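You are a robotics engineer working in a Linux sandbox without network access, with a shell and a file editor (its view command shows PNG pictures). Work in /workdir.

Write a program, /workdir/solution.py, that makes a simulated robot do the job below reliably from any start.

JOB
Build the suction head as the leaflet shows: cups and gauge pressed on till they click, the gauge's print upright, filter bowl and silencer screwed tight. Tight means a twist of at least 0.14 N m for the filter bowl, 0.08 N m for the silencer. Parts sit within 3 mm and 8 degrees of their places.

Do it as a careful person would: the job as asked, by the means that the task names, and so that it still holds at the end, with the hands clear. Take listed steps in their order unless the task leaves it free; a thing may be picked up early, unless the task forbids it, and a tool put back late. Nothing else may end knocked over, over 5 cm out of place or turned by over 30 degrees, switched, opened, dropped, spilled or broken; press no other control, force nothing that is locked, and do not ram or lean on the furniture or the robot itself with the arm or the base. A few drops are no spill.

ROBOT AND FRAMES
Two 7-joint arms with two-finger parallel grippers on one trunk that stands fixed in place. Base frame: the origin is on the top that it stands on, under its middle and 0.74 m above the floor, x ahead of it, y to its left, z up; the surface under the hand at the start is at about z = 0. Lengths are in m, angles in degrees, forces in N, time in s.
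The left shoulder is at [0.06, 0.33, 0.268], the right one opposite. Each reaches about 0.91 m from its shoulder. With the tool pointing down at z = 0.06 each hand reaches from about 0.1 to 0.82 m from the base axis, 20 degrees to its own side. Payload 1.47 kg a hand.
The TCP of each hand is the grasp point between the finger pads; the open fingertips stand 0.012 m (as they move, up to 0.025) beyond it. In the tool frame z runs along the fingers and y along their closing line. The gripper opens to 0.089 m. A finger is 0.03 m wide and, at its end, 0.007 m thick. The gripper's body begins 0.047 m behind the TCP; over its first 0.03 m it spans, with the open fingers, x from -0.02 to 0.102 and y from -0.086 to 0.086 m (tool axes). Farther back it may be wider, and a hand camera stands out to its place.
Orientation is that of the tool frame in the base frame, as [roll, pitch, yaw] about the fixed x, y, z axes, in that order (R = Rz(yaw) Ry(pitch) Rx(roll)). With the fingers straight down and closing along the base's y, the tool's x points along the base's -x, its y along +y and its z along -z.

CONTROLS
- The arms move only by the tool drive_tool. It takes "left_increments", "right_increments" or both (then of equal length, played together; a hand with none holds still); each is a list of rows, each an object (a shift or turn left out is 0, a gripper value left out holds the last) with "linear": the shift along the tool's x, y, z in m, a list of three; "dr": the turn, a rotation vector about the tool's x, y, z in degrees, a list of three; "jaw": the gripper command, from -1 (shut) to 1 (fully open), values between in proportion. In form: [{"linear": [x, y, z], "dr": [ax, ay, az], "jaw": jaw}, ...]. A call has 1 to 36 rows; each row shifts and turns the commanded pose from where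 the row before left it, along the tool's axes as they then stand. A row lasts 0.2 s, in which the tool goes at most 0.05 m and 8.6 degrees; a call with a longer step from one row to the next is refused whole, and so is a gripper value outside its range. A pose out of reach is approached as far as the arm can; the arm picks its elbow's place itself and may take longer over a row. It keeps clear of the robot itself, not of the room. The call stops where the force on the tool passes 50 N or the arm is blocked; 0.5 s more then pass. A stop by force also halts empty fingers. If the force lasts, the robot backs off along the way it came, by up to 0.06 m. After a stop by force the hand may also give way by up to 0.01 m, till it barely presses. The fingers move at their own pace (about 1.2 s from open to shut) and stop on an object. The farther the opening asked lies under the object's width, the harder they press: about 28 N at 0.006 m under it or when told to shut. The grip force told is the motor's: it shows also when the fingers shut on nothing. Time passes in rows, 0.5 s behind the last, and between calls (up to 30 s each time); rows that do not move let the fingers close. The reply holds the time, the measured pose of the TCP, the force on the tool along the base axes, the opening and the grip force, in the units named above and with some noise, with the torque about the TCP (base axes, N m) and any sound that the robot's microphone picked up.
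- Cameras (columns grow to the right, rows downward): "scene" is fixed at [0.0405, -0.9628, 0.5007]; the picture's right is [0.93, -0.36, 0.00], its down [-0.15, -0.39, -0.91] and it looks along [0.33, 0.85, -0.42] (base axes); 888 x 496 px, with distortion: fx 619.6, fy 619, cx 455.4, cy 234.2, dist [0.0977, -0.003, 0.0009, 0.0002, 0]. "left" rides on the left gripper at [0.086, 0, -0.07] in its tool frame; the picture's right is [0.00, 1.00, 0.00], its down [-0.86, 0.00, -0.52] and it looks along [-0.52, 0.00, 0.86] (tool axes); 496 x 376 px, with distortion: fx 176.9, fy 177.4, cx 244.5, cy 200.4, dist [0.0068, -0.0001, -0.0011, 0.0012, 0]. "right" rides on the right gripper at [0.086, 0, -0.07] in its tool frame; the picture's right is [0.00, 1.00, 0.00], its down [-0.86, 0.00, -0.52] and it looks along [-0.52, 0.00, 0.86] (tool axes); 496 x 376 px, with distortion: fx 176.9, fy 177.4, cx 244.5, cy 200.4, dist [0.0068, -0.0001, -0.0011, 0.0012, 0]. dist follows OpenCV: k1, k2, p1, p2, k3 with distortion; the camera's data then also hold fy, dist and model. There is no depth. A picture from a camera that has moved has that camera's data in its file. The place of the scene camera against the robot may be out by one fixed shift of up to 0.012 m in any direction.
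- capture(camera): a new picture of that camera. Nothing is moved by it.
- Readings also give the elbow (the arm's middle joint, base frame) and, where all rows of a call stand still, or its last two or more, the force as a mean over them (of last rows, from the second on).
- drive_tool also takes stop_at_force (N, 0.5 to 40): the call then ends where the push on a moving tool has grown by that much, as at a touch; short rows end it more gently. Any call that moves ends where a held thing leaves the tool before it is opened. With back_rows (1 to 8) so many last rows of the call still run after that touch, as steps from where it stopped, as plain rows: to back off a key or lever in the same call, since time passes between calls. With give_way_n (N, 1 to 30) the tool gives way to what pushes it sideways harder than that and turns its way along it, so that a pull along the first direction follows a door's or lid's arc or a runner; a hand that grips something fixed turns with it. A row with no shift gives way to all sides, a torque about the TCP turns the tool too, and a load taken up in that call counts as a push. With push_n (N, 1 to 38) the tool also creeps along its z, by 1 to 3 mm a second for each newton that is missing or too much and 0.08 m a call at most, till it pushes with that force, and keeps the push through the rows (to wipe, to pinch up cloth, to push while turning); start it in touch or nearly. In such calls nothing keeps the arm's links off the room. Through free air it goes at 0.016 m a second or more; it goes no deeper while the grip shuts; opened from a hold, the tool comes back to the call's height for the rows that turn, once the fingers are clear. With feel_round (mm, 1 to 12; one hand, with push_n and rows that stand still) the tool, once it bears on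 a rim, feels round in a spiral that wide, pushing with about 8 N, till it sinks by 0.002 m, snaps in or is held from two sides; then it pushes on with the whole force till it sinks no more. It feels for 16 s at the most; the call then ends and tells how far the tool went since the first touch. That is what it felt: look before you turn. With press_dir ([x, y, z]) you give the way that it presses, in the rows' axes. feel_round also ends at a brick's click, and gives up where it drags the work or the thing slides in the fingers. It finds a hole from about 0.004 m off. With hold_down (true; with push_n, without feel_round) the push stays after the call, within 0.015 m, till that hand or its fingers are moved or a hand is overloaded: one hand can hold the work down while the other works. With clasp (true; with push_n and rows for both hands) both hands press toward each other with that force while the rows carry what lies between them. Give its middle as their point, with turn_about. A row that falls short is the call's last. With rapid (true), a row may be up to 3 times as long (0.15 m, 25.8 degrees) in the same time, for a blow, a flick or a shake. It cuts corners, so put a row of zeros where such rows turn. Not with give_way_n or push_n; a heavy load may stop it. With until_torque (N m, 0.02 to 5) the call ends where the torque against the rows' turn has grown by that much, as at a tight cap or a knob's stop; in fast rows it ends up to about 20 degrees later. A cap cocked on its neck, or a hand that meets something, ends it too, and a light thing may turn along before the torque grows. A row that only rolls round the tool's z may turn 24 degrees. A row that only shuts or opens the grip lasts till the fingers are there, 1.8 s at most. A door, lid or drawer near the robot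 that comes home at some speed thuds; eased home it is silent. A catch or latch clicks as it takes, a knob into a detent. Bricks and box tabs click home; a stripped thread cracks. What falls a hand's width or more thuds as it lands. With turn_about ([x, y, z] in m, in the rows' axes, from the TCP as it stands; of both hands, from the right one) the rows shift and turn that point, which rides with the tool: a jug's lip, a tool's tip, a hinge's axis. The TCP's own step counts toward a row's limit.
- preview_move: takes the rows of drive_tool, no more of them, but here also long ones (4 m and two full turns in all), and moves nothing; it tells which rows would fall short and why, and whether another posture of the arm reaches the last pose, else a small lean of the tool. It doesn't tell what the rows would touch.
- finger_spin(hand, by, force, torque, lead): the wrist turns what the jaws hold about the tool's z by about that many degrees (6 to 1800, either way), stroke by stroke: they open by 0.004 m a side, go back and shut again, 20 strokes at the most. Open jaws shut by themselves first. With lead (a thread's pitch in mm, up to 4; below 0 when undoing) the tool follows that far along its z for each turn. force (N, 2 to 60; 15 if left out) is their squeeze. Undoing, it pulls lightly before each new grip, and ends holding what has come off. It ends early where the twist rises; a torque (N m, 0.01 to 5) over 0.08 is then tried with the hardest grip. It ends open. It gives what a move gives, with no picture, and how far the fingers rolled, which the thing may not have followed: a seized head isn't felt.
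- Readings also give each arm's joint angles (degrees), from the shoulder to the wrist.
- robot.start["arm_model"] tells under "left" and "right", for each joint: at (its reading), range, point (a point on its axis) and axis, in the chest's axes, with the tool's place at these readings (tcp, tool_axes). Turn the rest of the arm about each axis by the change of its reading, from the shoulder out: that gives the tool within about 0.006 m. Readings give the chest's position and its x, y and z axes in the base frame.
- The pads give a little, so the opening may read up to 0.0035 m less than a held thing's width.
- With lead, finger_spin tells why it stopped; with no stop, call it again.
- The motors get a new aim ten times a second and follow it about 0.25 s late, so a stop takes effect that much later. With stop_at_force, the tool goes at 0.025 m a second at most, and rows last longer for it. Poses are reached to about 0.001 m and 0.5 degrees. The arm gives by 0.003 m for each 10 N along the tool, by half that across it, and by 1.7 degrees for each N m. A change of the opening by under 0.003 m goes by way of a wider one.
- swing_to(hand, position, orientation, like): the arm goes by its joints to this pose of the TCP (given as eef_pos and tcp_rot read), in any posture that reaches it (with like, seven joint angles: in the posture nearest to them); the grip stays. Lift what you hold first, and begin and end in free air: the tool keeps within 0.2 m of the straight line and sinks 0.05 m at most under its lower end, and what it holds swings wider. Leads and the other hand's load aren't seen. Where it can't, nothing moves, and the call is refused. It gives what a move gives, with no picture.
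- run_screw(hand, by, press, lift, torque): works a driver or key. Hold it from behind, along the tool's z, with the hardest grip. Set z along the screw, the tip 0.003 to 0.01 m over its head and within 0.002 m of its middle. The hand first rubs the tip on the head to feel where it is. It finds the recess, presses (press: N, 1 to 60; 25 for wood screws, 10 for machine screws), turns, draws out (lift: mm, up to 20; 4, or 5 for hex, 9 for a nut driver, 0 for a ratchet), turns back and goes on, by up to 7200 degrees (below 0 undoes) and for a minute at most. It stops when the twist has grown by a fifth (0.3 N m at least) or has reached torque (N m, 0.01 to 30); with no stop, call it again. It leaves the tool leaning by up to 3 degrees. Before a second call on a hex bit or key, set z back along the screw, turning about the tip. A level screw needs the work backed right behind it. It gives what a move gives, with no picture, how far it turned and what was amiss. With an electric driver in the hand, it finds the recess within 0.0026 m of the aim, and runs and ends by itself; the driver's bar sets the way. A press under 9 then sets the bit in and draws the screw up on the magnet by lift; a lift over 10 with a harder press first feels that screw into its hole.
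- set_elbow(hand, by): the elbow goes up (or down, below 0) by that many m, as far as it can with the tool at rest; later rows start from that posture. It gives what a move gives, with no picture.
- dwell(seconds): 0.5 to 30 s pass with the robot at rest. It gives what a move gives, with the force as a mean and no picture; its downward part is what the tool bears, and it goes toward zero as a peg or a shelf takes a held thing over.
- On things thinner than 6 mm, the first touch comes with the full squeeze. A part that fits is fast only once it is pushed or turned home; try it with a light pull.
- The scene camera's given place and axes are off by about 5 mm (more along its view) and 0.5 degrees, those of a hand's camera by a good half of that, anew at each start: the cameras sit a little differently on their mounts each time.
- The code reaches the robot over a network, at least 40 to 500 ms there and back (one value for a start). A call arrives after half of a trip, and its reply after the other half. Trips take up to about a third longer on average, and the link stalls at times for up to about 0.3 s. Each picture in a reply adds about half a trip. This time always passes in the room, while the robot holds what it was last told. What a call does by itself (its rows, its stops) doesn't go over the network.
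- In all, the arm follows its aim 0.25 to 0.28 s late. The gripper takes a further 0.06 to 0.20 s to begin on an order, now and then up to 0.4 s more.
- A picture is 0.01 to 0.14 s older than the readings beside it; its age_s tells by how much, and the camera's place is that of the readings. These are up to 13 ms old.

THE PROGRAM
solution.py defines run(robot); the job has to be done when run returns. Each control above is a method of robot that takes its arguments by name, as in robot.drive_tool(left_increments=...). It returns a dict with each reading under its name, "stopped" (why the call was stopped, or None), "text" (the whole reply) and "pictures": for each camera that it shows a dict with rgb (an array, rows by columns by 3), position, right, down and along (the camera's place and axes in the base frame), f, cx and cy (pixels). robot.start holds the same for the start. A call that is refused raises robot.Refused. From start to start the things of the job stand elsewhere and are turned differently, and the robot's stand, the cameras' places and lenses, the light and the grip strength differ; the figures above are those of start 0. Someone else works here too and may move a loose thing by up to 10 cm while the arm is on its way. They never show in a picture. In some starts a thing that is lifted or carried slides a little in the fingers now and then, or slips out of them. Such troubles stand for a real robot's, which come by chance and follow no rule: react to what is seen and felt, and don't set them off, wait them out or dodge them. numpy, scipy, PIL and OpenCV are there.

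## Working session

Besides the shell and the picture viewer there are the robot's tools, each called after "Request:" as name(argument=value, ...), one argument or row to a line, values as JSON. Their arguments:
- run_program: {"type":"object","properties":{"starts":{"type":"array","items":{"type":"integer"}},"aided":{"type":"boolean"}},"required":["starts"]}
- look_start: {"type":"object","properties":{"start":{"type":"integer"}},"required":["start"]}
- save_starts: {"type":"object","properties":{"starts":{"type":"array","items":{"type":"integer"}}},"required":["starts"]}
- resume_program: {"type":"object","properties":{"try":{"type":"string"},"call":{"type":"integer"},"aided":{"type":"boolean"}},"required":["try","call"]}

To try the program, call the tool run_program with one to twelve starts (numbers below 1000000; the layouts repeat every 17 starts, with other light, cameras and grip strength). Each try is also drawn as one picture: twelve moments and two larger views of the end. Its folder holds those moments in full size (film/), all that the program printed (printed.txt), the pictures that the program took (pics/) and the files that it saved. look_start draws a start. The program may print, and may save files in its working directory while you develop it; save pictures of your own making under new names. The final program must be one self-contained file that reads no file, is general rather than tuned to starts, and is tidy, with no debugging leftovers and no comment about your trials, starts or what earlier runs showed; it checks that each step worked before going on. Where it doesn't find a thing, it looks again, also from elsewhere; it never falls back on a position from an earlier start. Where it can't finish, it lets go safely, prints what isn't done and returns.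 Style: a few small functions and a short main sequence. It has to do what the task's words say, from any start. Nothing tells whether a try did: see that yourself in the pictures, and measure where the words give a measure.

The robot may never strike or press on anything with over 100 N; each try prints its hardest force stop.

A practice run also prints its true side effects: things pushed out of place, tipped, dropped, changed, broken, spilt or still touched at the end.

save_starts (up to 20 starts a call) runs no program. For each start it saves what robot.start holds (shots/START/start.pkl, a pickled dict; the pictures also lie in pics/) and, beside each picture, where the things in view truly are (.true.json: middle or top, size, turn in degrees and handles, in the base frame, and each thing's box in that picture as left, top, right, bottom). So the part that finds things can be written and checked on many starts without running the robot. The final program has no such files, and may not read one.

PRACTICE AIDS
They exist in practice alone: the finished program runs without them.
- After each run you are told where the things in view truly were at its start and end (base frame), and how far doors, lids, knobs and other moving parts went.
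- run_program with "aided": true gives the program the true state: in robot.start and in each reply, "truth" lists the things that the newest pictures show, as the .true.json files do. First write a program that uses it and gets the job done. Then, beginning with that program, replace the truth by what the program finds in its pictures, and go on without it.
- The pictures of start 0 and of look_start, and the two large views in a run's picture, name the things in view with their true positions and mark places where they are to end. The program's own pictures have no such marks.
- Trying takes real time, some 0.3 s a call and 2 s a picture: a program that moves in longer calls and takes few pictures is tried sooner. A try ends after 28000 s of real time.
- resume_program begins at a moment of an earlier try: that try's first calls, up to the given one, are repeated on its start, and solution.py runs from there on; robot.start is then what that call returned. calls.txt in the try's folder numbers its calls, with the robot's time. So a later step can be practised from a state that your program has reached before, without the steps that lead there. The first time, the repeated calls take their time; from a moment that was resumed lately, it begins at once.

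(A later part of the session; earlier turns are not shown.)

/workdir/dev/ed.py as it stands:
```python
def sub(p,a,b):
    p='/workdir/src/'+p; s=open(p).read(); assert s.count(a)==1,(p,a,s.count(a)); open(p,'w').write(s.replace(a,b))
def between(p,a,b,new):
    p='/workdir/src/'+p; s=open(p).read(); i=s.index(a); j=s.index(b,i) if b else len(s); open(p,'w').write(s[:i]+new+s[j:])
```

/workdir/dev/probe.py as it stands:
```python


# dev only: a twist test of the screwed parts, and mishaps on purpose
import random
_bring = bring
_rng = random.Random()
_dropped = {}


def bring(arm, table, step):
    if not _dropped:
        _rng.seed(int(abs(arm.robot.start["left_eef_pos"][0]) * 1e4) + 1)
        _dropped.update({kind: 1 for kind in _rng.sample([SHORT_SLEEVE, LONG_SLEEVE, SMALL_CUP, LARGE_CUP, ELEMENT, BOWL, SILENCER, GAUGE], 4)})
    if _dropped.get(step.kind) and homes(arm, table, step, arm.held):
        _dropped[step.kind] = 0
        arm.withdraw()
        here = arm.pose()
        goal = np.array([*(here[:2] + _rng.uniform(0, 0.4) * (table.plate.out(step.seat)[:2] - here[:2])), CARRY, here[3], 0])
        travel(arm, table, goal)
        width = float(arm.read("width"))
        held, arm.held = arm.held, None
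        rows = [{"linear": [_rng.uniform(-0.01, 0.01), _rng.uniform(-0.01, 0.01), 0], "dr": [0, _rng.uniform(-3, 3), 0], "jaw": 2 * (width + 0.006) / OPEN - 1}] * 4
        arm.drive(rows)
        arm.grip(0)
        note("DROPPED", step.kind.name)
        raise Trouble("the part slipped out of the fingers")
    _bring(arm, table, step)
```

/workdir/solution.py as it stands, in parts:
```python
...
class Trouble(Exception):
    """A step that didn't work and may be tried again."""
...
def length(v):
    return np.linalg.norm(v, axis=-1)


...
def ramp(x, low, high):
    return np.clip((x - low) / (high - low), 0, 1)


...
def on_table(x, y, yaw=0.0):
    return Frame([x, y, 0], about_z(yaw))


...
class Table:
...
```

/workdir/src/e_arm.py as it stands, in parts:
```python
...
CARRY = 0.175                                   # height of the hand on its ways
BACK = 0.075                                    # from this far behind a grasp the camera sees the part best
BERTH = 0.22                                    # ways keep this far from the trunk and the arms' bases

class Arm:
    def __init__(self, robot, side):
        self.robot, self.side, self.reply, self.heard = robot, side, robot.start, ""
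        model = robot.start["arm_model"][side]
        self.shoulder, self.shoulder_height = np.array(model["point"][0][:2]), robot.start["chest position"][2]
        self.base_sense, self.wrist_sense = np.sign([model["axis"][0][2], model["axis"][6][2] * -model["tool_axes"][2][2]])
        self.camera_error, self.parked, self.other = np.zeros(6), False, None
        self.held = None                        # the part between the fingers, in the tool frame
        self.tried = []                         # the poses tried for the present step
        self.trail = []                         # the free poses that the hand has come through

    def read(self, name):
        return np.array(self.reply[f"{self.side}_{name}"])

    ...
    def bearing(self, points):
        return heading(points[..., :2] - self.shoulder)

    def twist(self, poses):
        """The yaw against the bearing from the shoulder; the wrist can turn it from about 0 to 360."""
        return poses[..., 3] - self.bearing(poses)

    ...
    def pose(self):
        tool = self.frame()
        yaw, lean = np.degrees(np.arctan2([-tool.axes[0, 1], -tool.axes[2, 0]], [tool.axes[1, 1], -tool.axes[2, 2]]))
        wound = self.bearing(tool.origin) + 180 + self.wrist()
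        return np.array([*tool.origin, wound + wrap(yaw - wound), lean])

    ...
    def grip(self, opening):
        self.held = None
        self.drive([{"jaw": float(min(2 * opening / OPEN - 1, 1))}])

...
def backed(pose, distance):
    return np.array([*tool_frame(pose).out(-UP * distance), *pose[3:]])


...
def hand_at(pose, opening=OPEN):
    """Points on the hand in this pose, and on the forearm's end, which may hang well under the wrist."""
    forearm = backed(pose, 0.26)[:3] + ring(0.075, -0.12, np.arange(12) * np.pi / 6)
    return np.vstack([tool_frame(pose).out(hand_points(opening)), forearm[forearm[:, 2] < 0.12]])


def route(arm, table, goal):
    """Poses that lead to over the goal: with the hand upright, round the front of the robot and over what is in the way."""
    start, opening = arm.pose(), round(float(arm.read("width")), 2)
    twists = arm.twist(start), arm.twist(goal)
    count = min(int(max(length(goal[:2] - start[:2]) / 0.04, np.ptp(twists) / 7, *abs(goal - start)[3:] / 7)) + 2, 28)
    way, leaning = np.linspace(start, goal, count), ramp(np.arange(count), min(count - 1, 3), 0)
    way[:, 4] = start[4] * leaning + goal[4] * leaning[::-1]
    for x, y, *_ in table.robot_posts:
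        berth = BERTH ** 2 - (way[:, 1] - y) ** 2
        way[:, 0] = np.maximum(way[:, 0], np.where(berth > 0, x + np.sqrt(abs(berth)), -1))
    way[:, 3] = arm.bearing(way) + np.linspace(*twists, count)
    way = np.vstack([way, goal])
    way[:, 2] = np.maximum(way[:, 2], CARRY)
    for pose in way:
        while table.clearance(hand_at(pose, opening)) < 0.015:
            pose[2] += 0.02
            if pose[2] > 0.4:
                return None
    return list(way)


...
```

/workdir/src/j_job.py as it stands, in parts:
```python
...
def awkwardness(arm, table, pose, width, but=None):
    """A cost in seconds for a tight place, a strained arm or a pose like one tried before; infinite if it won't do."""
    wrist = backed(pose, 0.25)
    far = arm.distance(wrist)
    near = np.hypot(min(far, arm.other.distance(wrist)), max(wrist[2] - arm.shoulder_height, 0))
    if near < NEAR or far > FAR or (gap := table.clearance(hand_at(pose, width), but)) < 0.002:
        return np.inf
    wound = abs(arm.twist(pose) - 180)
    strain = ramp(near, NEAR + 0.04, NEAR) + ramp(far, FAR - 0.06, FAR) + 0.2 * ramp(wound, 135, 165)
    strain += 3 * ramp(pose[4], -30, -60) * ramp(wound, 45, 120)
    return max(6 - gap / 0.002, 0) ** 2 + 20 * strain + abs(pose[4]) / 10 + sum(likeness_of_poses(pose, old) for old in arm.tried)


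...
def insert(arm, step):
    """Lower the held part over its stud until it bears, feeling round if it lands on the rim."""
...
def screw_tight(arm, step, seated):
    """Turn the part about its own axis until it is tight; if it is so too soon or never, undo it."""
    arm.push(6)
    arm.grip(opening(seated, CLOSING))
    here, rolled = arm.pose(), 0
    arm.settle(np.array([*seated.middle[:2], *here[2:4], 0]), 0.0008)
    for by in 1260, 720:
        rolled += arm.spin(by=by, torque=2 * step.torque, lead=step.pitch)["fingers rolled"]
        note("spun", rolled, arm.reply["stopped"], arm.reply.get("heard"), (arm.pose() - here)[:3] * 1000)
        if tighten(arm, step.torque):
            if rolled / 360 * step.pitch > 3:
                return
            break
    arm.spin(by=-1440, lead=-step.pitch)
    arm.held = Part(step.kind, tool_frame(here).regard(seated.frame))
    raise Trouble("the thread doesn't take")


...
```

View /workdir/view/p.png

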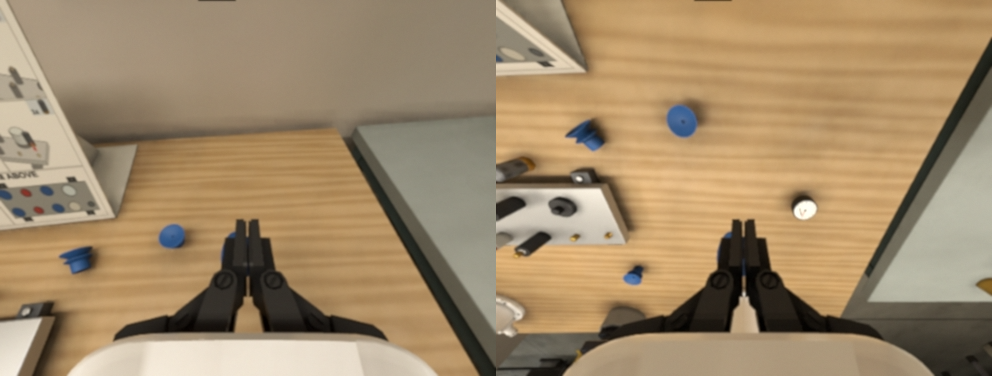

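```bash
cd /workdir/dev && python - <<'E'
from ed import *
sub('e_arm.py','''                self.held = None
                raise Trouble("the part slipped out of the fingers")''','''                self.grip(2 * self.held.kind.radius + 0.012)        # it may still hang by an edge
                raise Trouble("the part slipped out of the fingers")''')
sub('e_arm.py','''np.ptp(twists) / 7, *abs(goal - start)[3:] / 7)) + 2, 28)
    way, leaning = np.linspace(start, goal, count), ramp(np.arange(count), min(count - 1, 3), 0)
    way[:, 4] = start[4] * leaning + goal[4] * leaning[::-1]
''','''np.ptp(twists) / 7, abs(goal - start)[3] / 7)) + 2, 28)
    way = np.linspace(start, goal, count) * [1, 1, 1, 1, 0]
''')
sub('e_arm.py','''    way = np.vstack([way, goal])
''','''    way = np.vstack([(start + way[0]) / 2, way, (way[-1] + goal) / 2, goal])
''')
sub('j_job.py','for by in 1260, 720:','for by in 1260, 540, 360:')
E
cd /workdir; sed -n '/^def route/,$p' src/e_arm.py; cat src/[a-z]_*.py dev/probe.py dev/recorder.py > solution.py; python -c "import solution"; rm -rf runs/00*/pics runs/01*/log.pkl
```

```text
def route(arm, table, goal):
    """Poses that lead to over the goal: with the hand upright, round the front of the robot and over what is in the way."""
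    start, opening = arm.pose(), round(float(arm.read("width")), 2)
    twists = arm.twist(start), arm.twist(goal)
    count = min(int(max(length(goal[:2] - start[:2]) / 0.04, np.ptp(twists) / 7, abs(goal - start)[3] / 7)) + 2, 28)
    way = np.linspace(start, goal, count) * [1, 1, 1, 1, 0]
    for x, y, *_ in table.robot_posts:
        berth = BERTH ** 2 - (way[:, 1] - y) ** 2
        way[:, 0] = np.maximum(way[:, 0], np.where(berth > 0, x + np.sqrt(abs(berth)), -1))
    way[:, 3] = arm.bearing(way) + np.linspace(*twists, count)
    way = np.vstack([(start + way[0]) / 2, way, (way[-1] + goal) / 2, goal])
    way[:, 2] = np.maximum(way[:, 2], CARRY)
    for pose in way:
        while table.clearance(hand_at(pose, opening)) < 0.015:
            pose[2] += 0.02
            if pose[2] > 0.4:
                return None
    return list(way)


def travel(arm, table, goal, *then):
    """Go to the goal if the way there is free and in reach, and so are the poses `then`."""
    arm.withdraw()
    way = route(arm, table, goal)
    if way is None or not arm.reaches([*way, goal, *then]):
        return False
    arm.trail, arm.parked = arm.trail + way, False
    arm.move(*way, goal)
    return length(arm.pose()[:3] - goal[:3]) < 0.02


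def park(arm, table):
    """Take the hand out to a roomy place at its own side, out of the other arm's way, and unwind the arm there."""
    if arm.parked:
        return
    bearings = np.sign(arm.shoulder[1]) * np.array([75, 95, 115, 135, 55])
    spots, twist = ring(0.38, 0.35, np.radians(bearings)) + [*arm.shoulder, 0], np.clip(arm.twist(arm.pose()), 60, 300)
    poses = np.column_stack([spots, bearings + twist, 0 * bearings])
    for _ in range(3):
        if any(travel(arm, table, pose) for pose in sorted(poses, key=lambda pose: -min(table.clearance(hand_at(pose)), 0.2))):
            arm.unwind()
            arm.parked = True
            return
        arm.back_out()
```

```bash
cd /workdir/dev && python - <<'E'
from ed import *
between('e_arm.py','def route(','    way[:, 2] = np.maximum(way[:, 2], CARRY)','''def upright(pose):
    """The pose with the fingers straight down and the wrist over the same spot."""
    return np.array([*backed(pose, WRIST)[:2], *pose[2:4], 0])


def route(arm, table, goal):
    """Poses that lead to over the goal: with the hand upright, round the front of the robot and over what is in the way."""
    here, opening = arm.pose(), round(float(arm.read("width")), 2)
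    start, end = upright(here), upright(goal)
    twists = arm.twist(start), arm.twist(end)
    count = min(int(max(length(end[:2] - start[:2]) / 0.04, np.ptp(twists) / 7, abs(end - start)[3] / 7)) + 2, 28)
    way = np.linspace(start, end, count)
    for x, y, *_ in table.robot_posts:
        berth = BERTH ** 2 - (way[:, 1] - y) ** 2
        way[:, 0] = np.maximum(way[:, 0], np.where(berth > 0, x + np.sqrt(abs(berth)), -1))
    way[:, 3] = arm.bearing(way) + np.linspace(*twists, count)
    first, last = (np.linspace(pose, free, 2 + round(abs(pose[4]) / 30))[:-1] for pose, free in ((here, way[0]), (goal, way[-1])))
    way = np.vstack([first[1:], way, last[::-1]])
''')
sub('e_arm.py','''BERTH = 0.22 ''','''WRIST = 0.25                                    # the wrist is this far behind the TCP
BERTH = 0.22 ''')
sub('j_job.py','wrist = backed(pose, 0.25)','wrist = backed(pose, WRIST)')
sub('e_arm.py','backed(pose, 0.26)[:3]','backed(pose, WRIST + 0.01)[:3]')
E
cd /workdir; cat src/[a-z]_*.py dev/probe.py dev/recorder.py > solution.py; python - <<'E'
import sys; sys.path.insert(0,'dev')
import pickle,numpy as np, solution as S
np.set_printoptions(suppress=True,precision=3,linewidth=150)
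s,calls=pickle.load(open('runs/020_start13/log.pkl','rb'))
class R: start=s
arms=l,r=S.Arm(R,'left'),S.Arm(R,'right'); l.other,r.other=r,l
T=S.Table(S.on_table(.32,.08,-90),S.on_table(.46,.07,-90),arms)
l.reply=calls[480][2]; print(l.pose()); print(np.array(S.route(l,T,np.array([.2389,-.1256,.06,111,-63])))[[0,1,2,-5,-4,-3,-2,-1]])
E
```

```text
[  0.236  -0.093   0.175 -53.955  26.7  ]
[[  0.228  -0.047   0.175 -50.28   13.35 ]
 [  0.22   -0.002   0.175 -46.605   0.   ]
 [  0.22    0.001   0.175 -39.635   0.   ]
 [  0.205   0.079   0.175 112.53    0.   ]
 [  0.204   0.082   0.175 119.373   0.   ]
 [  0.216   0.013   0.175 116.582 -21.   ]
 [  0.227  -0.056   0.175 113.791 -42.   ]
 [  0.239  -0.126   0.175 111.    -63.   ]]
```

Request:
run_program(
  starts=[13,1,3,7,16,0,2,6],
  aided=true,
)

```text
start 13: the program ran to its end; ended at 1356 s after 609 calls; force stops 0; side effects: none; picture: runs/021_start13/film.png
truly, at the start (base frame, m): long spacer sleeve middle [0.321, 0.526, 0.019], turned 43.0 degrees; long spacer sleeve middle [0.347, 0.265, 0.019], turned -81.0 degrees; short spacer sleeve middle [0.41, 0.39, 0.012], turned -167.0 degrees; short spacer sleeve middle [0.213, 0.404, 0.012], turned 146.0 degrees; long spacer sleeve middle [0.224, 0.139, 0.019], turned -14.0 degrees; filter element middle [0.418, 0.044, 0.017], turned -56.0 degrees; large suction cup middle [0.299, -0.231, 0.015], turned 70.0 degrees; large suction cup middle [0.356, -0.1, 0.015], turned -147.0 degrees; large suction cup middle [0.053, -0.085, 0.015], turned -170.0 degrees; large suction cup middle [0.465, -0.284, 0.015], turned -8.0 degrees; small suction cup middle [0.191, 0.078, 0.015], turned -103.0 degrees; small suction cup middle [0.432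, -0.38, 0.015], turned 92.0 degrees; filter bowl middle [0.281, 0.376, 0.026], turned -13.0 degrees; silencer middle [0.277, -0.132, 0.023], turned 1.0 degrees; vacuum gauge middle [0.402, -0.219, 0.015], turned -15.0 degrees; leaflet middle [0.566, 0.071, 0.133], turned -92.0 degrees
truly, at the end (base frame, m): 
The suction head is built.

start 1: the program ran to its end; ended at 984 s after 508 calls; force stops 0; side effects: none; picture: runs/021_start1/film.png
truly, at the start (base frame, m): long spacer sleeve middle [0.321, 0.472, 0.019], turned -87.0 degrees; long spacer sleeve middle [0.522, 0.005, 0.019], turned 177.0 degrees; short spacer sleeve middle [0.165, 0.425, 0.012], turned 158.0 degrees; short spacer sleeve middle [0.197, -0.022, 0.012], turned 4.0 degrees; long spacer sleeve middle [0.406, 0.426, 0.019], turned 159.0 degrees; long spacer sleeve middle [0.223, 0.142, 0.019], turned 132.0 degrees; filter element middle [0.487, 0.083, 0.017], turned 135.0 degrees; large suction cup middle [0.518, -0.256, 0.015], turned -118.0 degrees; large suction cup middle [0.204, -0.091, 0.015], turned 89.0 degrees; large suction cup middle [0.477, -0.131, 0.015], turned 93.0 degrees; large suction cup middle [0.197, -0.44, 0.015], turned -178.0 degrees; small suction cup middle [0.406, -0.275, 0.015], turned 136.0 degrees; small suction cup middle [0.454, -0.4, 0.015], turned -19.0 degrees; filter bowl middle [0.331, 0.226, 0.026], turned -179.0 degrees; silencer middle [0.455, 0.007, 0.023], turned 14.0 degrees; vacuum gauge middle [0.383, -0.436, 0.015], turned -160.0 degrees
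truly, at the end (base frame, m): long spacer sleeve middle [0.335, 0.152, 0.053], turned -135.0 degrees; short spacer sleeve middle [0.335, 0.085, 0.046], turned 45.0 degrees; short spacer sleeve middle [0.405, 0.086, 0.046], turned -36.0 degrees; long spacer sleeve middle [0.405, 0.018, 0.053], turned 161.0 degrees; long spacer sleeve middle [0.405, 0.152, 0.053], turned 123.0 degrees; filter element middle [0.398, -0.052, 0.061], turned 130.0 degrees; large suction cup middle [0.405, 0.018, 0.087], turned -126.0 degrees; large suction cup middle [0.335, 0.018, 0.087], turned 50.0 degrees; large suction cup middle [0.335, 0.152, 0.087], turned 174.0 degrees; large suction cup middle [0.405, 0.152, 0.087], turned 4.0 degrees; small suction cup middle [0.405, 0.085, 0.073], turned -121.0 degrees; small suction cup middle [0.335, 0.085, 0.073], turned 47.0 degrees; filter bowl middle [0.398, -0.052, 0.061], turned -29.0 degrees; silencer middle [0.338, -0.098, 0.057], turned -19.0 degrees; vacuum gauge middle [0.335, -0.04, 0.049], turned -89.0 degrees; round die middle [0.145, -0.925, 0.017], turned -81.0 degrees
The suction head is built.

start 3: the program ran to its end; ended at 1220 s after 584 calls; force stops 0; side effects: none; picture: runs/021_start3/film.png
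truly, at the start (base frame, m): long spacer sleeve middle [0.278, 0.234, 0.019], turned -121.0 degrees; long spacer sleeve middle [0.326, 0.31, 0.019], turned 167.0 degrees; short spacer sleeve middle [0.179, 0.29, 0.012], turned -6.0 degrees; short spacer sleeve middle [0.22, 0.052, 0.012], turned -111.0 degrees; long spacer sleeve middle [0.507, 0.069, 0.019], turned 32.0 degrees; long spacer sleeve middle [0.41, 0.27, 0.019], turned 35.0 degrees; filter element middle [0.25, 0.378, 0.017], turned 177.0 degrees; large suction cup middle [0.199, -0.167, 0.015], turned -169.0 degrees; large suction cup middle [0.273, -0.171, 0.015], turned 79.0 degrees; large suction cup middle [0.221, -0.036, 0.015], turned -170.0 degrees; large suction cup middle [0.346, -0.273, 0.015], turned -126.0 degrees; small suction cup middle [0.43, -0.169, 0.015], turned 134.0 degrees; small suction cup middle [0.232, -0.261, 0.015], turned -150.0 degrees; filter bowl middle [0.261, 0.12, 0.026], turned 38.0 degrees; silencer middle [0.459, 0.01, 0.023], turned 28.0 degrees; vacuum gauge middle [0.473, -0.271, 0.015], turned 100.0 degrees
truly, at the end (base frame, m): long spacer sleeve middle [0.335, 0.152, 0.053], turned -129.0 degrees; long spacer sleeve middle [0.405, 0.018, 0.053], turned 85.0 degrees; short spacer sleeve middle [0.335, 0.085, 0.046], turned -30.0 degrees; short spacer sleeve middle [0.406, 0.085, 0.046], turned -153.0 degrees; long spacer sleeve middle [0.405, 0.152, 0.053], turned 61.0 degrees; long spacer sleeve middle [0.335, 0.018, 0.053], turned -50.0 degrees; filter element middle [0.398, -0.053, 0.061], turned -171.0 degrees; large suction cup middle [0.335, 0.152, 0.087], turned -84.0 degrees; large suction cup middle [0.405, 0.018, 0.087], turned 119.0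 degrees; large suction cup middle [0.405, 0.152, 0.087], turned -149.0 degrees; large suction cup middle [0.335, 0.018, 0.087], turned -65.0 degrees; small suction cup middle [0.335, 0.085, 0.073], turned 160.0 degrees; small suction cup middle [0.405, 0.085, 0.073], turned -172.0 degrees; filter bowl middle [0.398, -0.052, 0.061], turned -75.0 degrees; silencer middle [0.338, -0.098, 0.057], turned -6.0 degrees; vacuum gauge middle [0.335, -0.04, 0.049], turned -90.0 degrees
The suction head is built.

start 7: the program ran to its end; ended at 453 s after 280 calls; force stops 0; side effects: none; picture: runs/021_start7/film.png
truly, at the start (base frame, m): long spacer sleeve middle [0.442, -0.008, 0.019], turned 147.0 degrees; long spacer sleeve middle [0.292, -0.238, 0.019], turned 177.0 degrees; short spacer sleeve middle [0.442, -0.169, 0.012], turned -39.0 degrees; short spacer sleeve middle [0.589, 0.19, 0.012], turned 152.0 degrees; long spacer sleeve middle [0.442, 0.212, 0.019], turned -36.0 degrees; long spacer sleeve middle [0.334, 0.143, 0.019], turned -95.0 degrees; filter element middle [0.513, -0.155, 0.017], turned -15.0 degrees; large suction cup middle [0.182, -0.295, 0.015], turned -94.0 degrees; large suction cup middle [0.468, -0.528, 0.015], turned -157.0 degrees; large suction cup middle [0.337, -0.515, 0.015], turned 170.0 degrees; large suction cup middle [0.484, -0.357, 0.015], turned 15.0 degrees; small suction cup middle [0.185, -0.128, 0.015], turned -134.0 degrees; small suction cup middle [0.157, -0.587, 0.015], turned 140.0 degrees; filter bowl middle [0.138, 0.221, 0.026], turned 14.0 degrees; silencer middle [0.406, -0.489, 0.023], turned -20.0 degrees; vacuum gauge middle [0.38, -0.59, 0.015], turned 0.0 degrees
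truly, at the end (base frame, m): long spacer sleeve middle [0.406, -0.182, 0.053], turned 161.0 degrees; long spacer sleeve middle [0.335, -0.181, 0.053], turned -161.0 degrees; short spacer sleeve middle [0.405, -0.115, 0.046], turned -18.0 degrees; short spacer sleeve middle [0.335, -0.115, 0.046], turned 166.0 degrees; long spacer sleeve middle [0.335, -0.048, 0.053], turned -20.0 degrees; long spacer sleeve middle [0.405, -0.048, 0.053], turned -83.0 degrees; large suction cup middle [0.196, -0.093, 0.015], turned 1.0 degrees; large suction cup middle [0.468, -0.528, 0.015], turned -157.0 degrees; small suction cup middle [0.125, -0.28, 0.013], turned 165.0 degrees; small suction cup middle [0.157, -0.587, 0.015], turned 140.0 degrees; vacuum gauge middle [0.38, -0.59, 0.015], turned 0.0 degrees
Stopped: no hand can get at the part. Not mounted: small cup, small cup, large cup, large cup, large cup, large cup, filter element, filter bowl, silencer, gauge

start 16: the program ran to its end; ended at 1208 s after 641 calls; force stops 0; side effects: none; picture: runs/021_start16/film.png
truly, at the start (base frame, m): long spacer sleeve middle [0.503, 0.324, 0.019], turned -76.0 degrees; long spacer sleeve middle [0.212, 0.432, 0.019], turned 70.0 degrees; short spacer sleeve middle [0.492, 0.421, 0.012], turned -55.0 degrees; short spacer sleeve middle [0.333, 0.385, 0.012], turned -155.0 degrees; long spacer sleeve middle [0.206, 0.389, 0.019], turned 69.0 degrees; long spacer sleeve middle [0.438, 0.314, 0.019], turned 111.0 degrees; filter element middle [0.392, 0.206, 0.017], turned -52.0 degrees; large suction cup middle [0.266, -0.042, 0.015], turned -26.0 degrees; large suction cup middle [0.256, -0.161, 0.015], turned -18.0 degrees; large suction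 cup middle [0.589, -0.327, 0.015], turned 86.0 degrees; large suction cup middle [0.242, -0.284, 0.015], turned 45.0 degrees; small suction cup middle [0.517, -0.087, 0.015], turned 87.0 degrees; small suction cup middle [0.271, -0.358, 0.015], turned 6.0 degrees; filter bowl middle [0.588, 0.337, 0.026], turned -103.0 degrees; silencer middle [0.518, 0.126, 0.023], turned 8.0 degrees; vacuum gauge middle [0.145, -0.004, 0.015], turned 52.0 degrees
truly, at the end (base frame, m): long spacer sleeve middle [0.335, 0.019, 0.053], turned -65.0 degrees; long spacer sleeve middle [0.405, 0.019, 0.053], turned -130.0 degrees; short spacer sleeve middle [0.335, 0.085, 0.046], turned -167.0 degrees; short spacer sleeve middle [0.405, 0.085, 0.046], turned -154.0 degrees; long spacer sleeve middle [0.404, 0.152, 0.053], turned 108.0 degrees; long spacer sleeve middle [0.334, 0.152, 0.053], turned 108.0 degrees; filter element middle [0.397, -0.052, 0.061], turned 177.0 degrees; large suction cup middle [0.405, 0.018, 0.087], turned -50.0 degrees; large suction cup middle [0.335, 0.152, 0.088], turned -2.0 degrees; large suction cup middle [0.335, 0.018, 0.087], turned -148.0 degrees; large suction cup middle [0.405, 0.152, 0.087], turned 160.0 degrees; small suction cup middle [0.405, 0.085, 0.073], turned 81.0 degrees; small suction cup middle [0.335, 0.085, 0.073], turned 72.0 degrees; filter bowl middle [0.398, -0.052, 0.061], turned -139.0 degrees; silencer middle [0.338, -0.098, 0.057], turned 167.0 degrees; vacuum gauge middle [0.335, -0.04, 0.049], turned -90.0 degrees
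The suction head is built.

start 0: the program ran to its end; ended at 1163 s after 561 calls; force stops 0; side effects: none; picture: runs/021_start0/film.png
truly, at the start (base frame, m): long spacer sleeve middle [0.234, 0.383, 0.019], turned 68.0 degrees; long spacer sleeve middle [0.466, 0.215, 0.019], turned -138.0 degrees; short spacer sleeve middle [0.184, 0.297, 0.012], turned 101.0 degrees; short spacer sleeve middle [0.235, 0.101, 0.012], turned 17.0 degrees; long spacer sleeve middle [0.358, 0.281, 0.019], turned -35.0 degrees; long spacer sleeve middle [0.299, -0.002, 0.019], turned 129.0 degrees; filter element middle [0.483, 0.276, 0.017], turned 138.0 degrees; large suction cup middle [0.287, -0.316, 0.015], turned -86.0 degrees; large suction cup middle [0.496, -0.157, 0.015], turned -52.0 degrees; large suction cup middle [0.274, -0.071, 0.015], turned -24.0 degrees; large suction cup middle [0.249, -0.232, 0.015], turned -40.0 degrees; small suction cup middle [0.345, -0.322, 0.015], turned 99.0 degrees; small suction cup middle [0.35, -0.439, 0.015], turned 74.0 degrees; filter bowl middle [0.5, -0.065, 0.026], turned -110.0 degrees; silencer middle [0.318, -0.513, 0.023], turned -50.0 degrees; vacuum gauge middle [0.434, -0.238, 0.015], turned -1.0 degrees
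truly, at the end (base frame, m): long spacer sleeve middle [0.335, -0.081, 0.053], turned 64.0 degrees; long spacer sleeve middle [0.335, 0.052, 0.053], turned -108.0 degrees; short spacer sleeve middle [0.405, -0.014, 0.046], turned 52.0 degrees; short spacer sleeve middle [0.335, -0.014, 0.046], turned 170.0 degrees; long spacer sleeve middle [0.404, -0.082, 0.053], turned -118.0 degrees; long spacer sleeve middle [0.405, 0.052, 0.053], turned 138.0 degrees; filter element middle [0.398, -0.151, 0.061], turned 118.0 degrees; large suction cup middle [0.335, 0.052, 0.087], turned -65.0 degrees; large suction cup middle [0.335, -0.082, 0.087], turned -62.0 degrees; large suction cup middle [0.405, -0.082, 0.087], turned -54.0 degrees; large suction cup middle [0.405, 0.052, 0.087], turned -64.0 degrees; small suction cup middle [0.405, -0.015, 0.073], turned 95.0 degrees; small suction cup middle [0.335, -0.015, 0.073], turned -39.0 degrees; filter bowl middle [0.398, -0.152, 0.061], turned 72.0 degrees; silencer middle [0.338, -0.198, 0.057], turned 23.0 degrees; vacuum gauge middle [0.335, -0.14, 0.049], turned -91.0 degrees
The suction head is built.

start 2: the program ran to its end; ended at 1258 s after 592 calls; force stops 0; side effects: none; picture: runs/021_start2/film.png
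truly, at the start (base frame, m): long spacer sleeve middle [0.391, -0.082, 0.019], turned -94.0 degrees; long spacer sleeve middle [0.483, -0.022, 0.019], turned 153.0 degrees; short spacer sleeve middle [0.276, -0.046, 0.012], turned 51.0 degrees; short spacer sleeve middle [0.158, -0.018, 0.012], turned 9.0 degrees; long spacer sleeve middle [0.348, 0.045, 0.019], turned -10.0 degrees; long spacer sleeve middle [0.417, -0.01, 0.019], turned -43.0 degrees; large suction cup middle [0.154, -0.521, 0.015], turned 134.0 degrees; large suction cup middle [0.481, -0.638, 0.015], turned -153.0 degrees; large suction cup middle [0.228, -0.569, 0.015], turned 40.0 degrees; large suction cup middle [0.507, -0.395, 0.015], turned -29.0 degrees; small suction cup middle [0.28, -0.319, 0.015], turned -96.0 degrees; small suction cup middle [0.442, -0.754, 0.015], turned 112.0 degrees; filter bowl middle [0.457, -0.259, 0.026], turned 160.0 degrees; silencer middle [0.407, -0.448, 0.023], turned -116.0 degrees; vacuum gauge middle [0.208, -0.28, 0.015], turned 153.0 degrees; leaflet middle [0.664, -0.223, 0.133], turned -91.0 degrees
truly, at the end (base frame, m): long spacer sleeve middle [0.405, -0.147, 0.053], turned -119.0 degrees; long spacer sleeve middle [0.335, -0.282, 0.053], turned 142.0 degrees; short spacer sleeve middle [0.335, -0.215, 0.046], turned 6.0 degrees; short spacer sleeve middle [0.405, -0.215, 0.046], turned -22.0 degrees; long spacer sleeve middle [0.335, -0.148, 0.053], turned -14.0 degrees; long spacer sleeve middle [0.406, -0.282, 0.053], turned -79.0 degrees; filter element middle [0.399, -0.352, 0.061], turned -138.0 degrees; silencer middle [0.338, -0.398, 0.057], turned 1.0 degrees; vacuum gauge middle [0.335, -0.34, 0.049], turned -89.0 degrees
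The suction head is built.

start 6: the program ran to its end; ended at 1360 s after 618 calls; force stops 1, the hardest at 50 N; side effects: none; picture: runs/021_start6/film.png
truly, at the start (base frame, m): long spacer sleeve middle [0.416, 0.025, 0.019], turned 172.0 degrees; long spacer sleeve middle [0.307, 0.113, 0.019], turned -110.0 degrees; short spacer sleeve middle [0.325, 0.164, 0.012], turned 79.0 degrees; short spacer sleeve middle [0.124, -0.102, 0.012], turned 10.0 degrees; long spacer sleeve middle [0.394, 0.099, 0.019], turned 95.0 degrees; long spacer sleeve middle [0.378, 0.303, 0.019], turned 107.0 degrees; filter element middle [0.411, 0.163, 0.017], turned -36.0 degrees; large suction cup middle [0.524, -0.306, 0.015], turned 178.0 degrees; large suction cup middle [0.274, -0.261, 0.015], turned -153.0 degrees; large suction cup middle [0.185, -0.107, 0.015], turned -14.0 degrees; large suction cup middle [0.041, -0.207, 0.015], turned 2.0 degrees; small suction cup middle [0.229, -0.515, 0.015], turned -2.0 degrees; small suction cup middle [0.084, -0.031, 0.015], turned 162.0 degrees; filter bowl middle [0.115, 0.117, 0.026], turned -77.0 degrees; silencer middle [0.37, -0.062, 0.023], turned 30.0 degrees; vacuum gauge middle [0.328, -0.384, 0.015], turned 123.0 degrees
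truly, at the end (base frame, m): long spacer sleeve middle [0.305, 0.052, 0.053], turned 176.0 degrees; long spacer sleeve middle [0.234, 0.052, 0.053], turned -90.0 degrees; short spacer sleeve middle [0.235, -0.015, 0.046], turned 91.0 degrees; short spacer sleeve middle [0.305, -0.015, 0.046], turned -58.0 degrees; long spacer sleeve middle [0.305, -0.082, 0.053], turned 58.0 degrees; long spacer sleeve middle [0.235, -0.082, 0.053], turned 105.0 degrees; filter element middle [0.298, -0.152, 0.061], turned -8.0 degrees; large suction cup middle [0.305, -0.082, 0.087], turned -167.0 degrees; large suction cup middle [0.235, 0.052, 0.087], turned -40.0 degrees; large suction cup middle [0.305, 0.052, 0.087], turned -48.0 degrees; large suction cup middle [0.235, -0.082, 0.087], turned -88.0 degrees; small suction cup middle [0.235, -0.015, 0.073], turned 31.0 degrees; small suction cup middle [0.305, -0.015, 0.073], turned 103.0 degrees; filter bowl middle [0.298, -0.152, 0.061], turned 87.0 degrees; silencer middle [0.238, -0.198, 0.057], turned 12.0 degrees; vacuum gauge middle [0.235, -0.14, 0.049], turned -89.0 degrees
The suction head is built.
```

```bash
cd /workdir && ls && ls runs | tail -20 && python dev/brief.py 021 | tail -40 && grep -n -i -E "FORCE|STOPPED" runs/021_start6/notes.txt | head -20
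```

```text
dev
pics
runs
shots
solution.py
src
src_v1
src_v2
src_v3
start0
view
018_start7
018_start8
019_start0
019_start12
020_start1
020_start10
020_start11
020_start13
020_start15
020_start4
020_start5
020_start9
021_start0
021_start1
021_start13
021_start16
021_start2
021_start3
021_start6
021_start7
  201 long sleeve: lie90 regrasp@210 aside0/4 
  238 small cup: SLIP@250 lie80 regrasp@258 REACH@264 aside0/16 
  310 large cup: SLIP@320 search*2 
  339 large cup: lie180 regrasp@346 aside90/0 search*2 lie71 regrasp@365 aside0/-0 
  405 large cup: MET@412 lie71 regrasp@421 aside0/0 
  467 filter bowl: TIGHT [0.25, 0.43, 0.4] 
  496 silencer: SLIP@508 lie90 regrasp@516 STOPPED stopped in row 32 (left hand): the arm was blocked (forearm on something@519 aside0/17 TIGHT [0.02, 0.04, 0.04, -0.01, -0.03, 0.05, 0.05, -0.01, 0.08, 0.11, 0.1, 0.12, 0.12, 0.0 
  563 gauge: REACH@578 REACH@579 REACH@580 the part doesn't go over its stud@581 aside0/-0
021_start16 
  62 short sleeve: SLIP@79 
  111 long sleeve: regrasp@120 aside0/-0 SLIP@140 lie90 regrasp@149 aside0/5 
  334 filter element: SLIP@347 search*9 HEARD pop 
  390 filter bowl: SLIP@407 search*6 lie90 MET@429 lie90 MET@438 search*5 lie90 MET@459 lie90 MET@471 lie90 MET@482 lie90 regrasp@496 aside90/-0 lie90 MET@513 lie90 regrasp@526 aside0/3 TIGHT [0.33, 0.53] 
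  562 silencer: lie90 regrasp@570 aside90/2 lie90 regrasp@586 aside0/2 TIGHT [0.22, 0.32]
021_start2 
  62 short sleeve: SLIP@76 
  210 large cup: SLIP@222 lie71 regrasp@230 aside0/4 
  319 filter bowl: TIGHT [0.27, 0.6] 
  345 silencer: SLIP@358 search*2 lie90 regrasp@369 aside0/0 TIGHT [0.16, 0.28] 
  405 gauge: regrasp@412 aside0/-0 SLIP@432 search*2 lie180 regrasp@443 aside90/0 search*2 lie90 CHANGED@458 lie90 CHANGED@464 lie90 CHANGED@470 lie90 CHANGED@476 lie90 regrasp@485 aside90/-0 lie90 CHANGED@496 lie90 CHANGED@502 lie90 CHANGED@508 search*2 lie90 CHANGED@517 lie90 regrasp@529 aside90/-0 lie90 regrasp@544 aside0/-0 regrasp@561 aside0/0
021_start3 
  62 short sleeve: SLIP@74 
  90 short sleeve: regrasp@101 aside0/-0 
  187 small cup: regrasp@208 aside0/-0 
  246 large cup: SLIP@258 
  321 filter element: REACH@328 MET@328 REACH@336 MET@336 REACH@344 MET@344 REACH@352 MET@352 REACH@360 MET@360 REACH@368 MET@368 REACH@376 MET@376 
  395 filter bowl: SLIP@408 lie90 regrasp@416 aside0/1 TIGHT [0.32, 0.32, 0.68] 
  447 silencer: TIGHT [0.33, 0.25] 
  469 gauge: SLIP@484 lie180 regrasp@492 aside90/-0 search*6 lie90 regrasp@527 aside0/-1 regrasp@544 aside0/-0 dial -2.0 dial 2.0 dial -2.0 dial 2.0
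021_start6 
  62 short sleeve: SLIP@75 
  173 small cup: regrasp@180 aside0/2 
  226 large cup: regrasp@233 aside0/1 SLIP@252 
  270 large cup: lie71 regrasp@279 aside0/1 FORCE@286 
  353 filter bowl: TIGHT [0.41, 0.38] 
  376 silencer: SLIP@390 LOOSE [0.03, 0.0, 0.02, 0.0, -0.01, 0.0, 0.03, 0.02, -0.02, 0.0, 0.0, 0.03, 0.0, 0.0, 0.0] TIGHT [0.19, 0.13, 0.2] 
  436 gauge: SLIP@449 lie180 regrasp@457 aside90/-1 search*5 lie90 regrasp@485 aside90/0 lie90 regrasp@499 aside90/1 lie90 regrasp@513 aside90/0 lie90 regrasp@528 aside90/-0 lie90 regrasp@542 aside90/-0 lie90 CHANGED@553 lie90 regrasp@568 aside90/1 search*2 lie90 regrasp@586 aside0/0
021_start7 
  96 long sleeve: SLIP@109 
  181 small cup: SLIP@197 search*12 lie80 lie80 NOHAND@241 aside0/0 lie80 lie80 NOHAND@248 search*6 lie80 lie80 NOHAND@265 lie80 lie80 NOHAND@266 lie80 lie80 NOHAND@267 lie80 lie80 NOHAND@268 lie80 lie80 NOHAND@269 lie80 lie80 NOHAND@270 lie80 lie80 NOHAND@271 lie80 lie80 NOHAND@272 lie80 lie80 NOHAND@273 lie80 lie80 NOHAND@274 lie80 lie80 NOHAND@275 lie80 lie80 NOHAND@276 lie80 lie80 NOHAND@277
96:286 583s STOPPED stopped in row 3 (right hand): the force on the tool passed its limit at 50 N (the readings are from after the stop); the commanded pose is now the measured one False
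```

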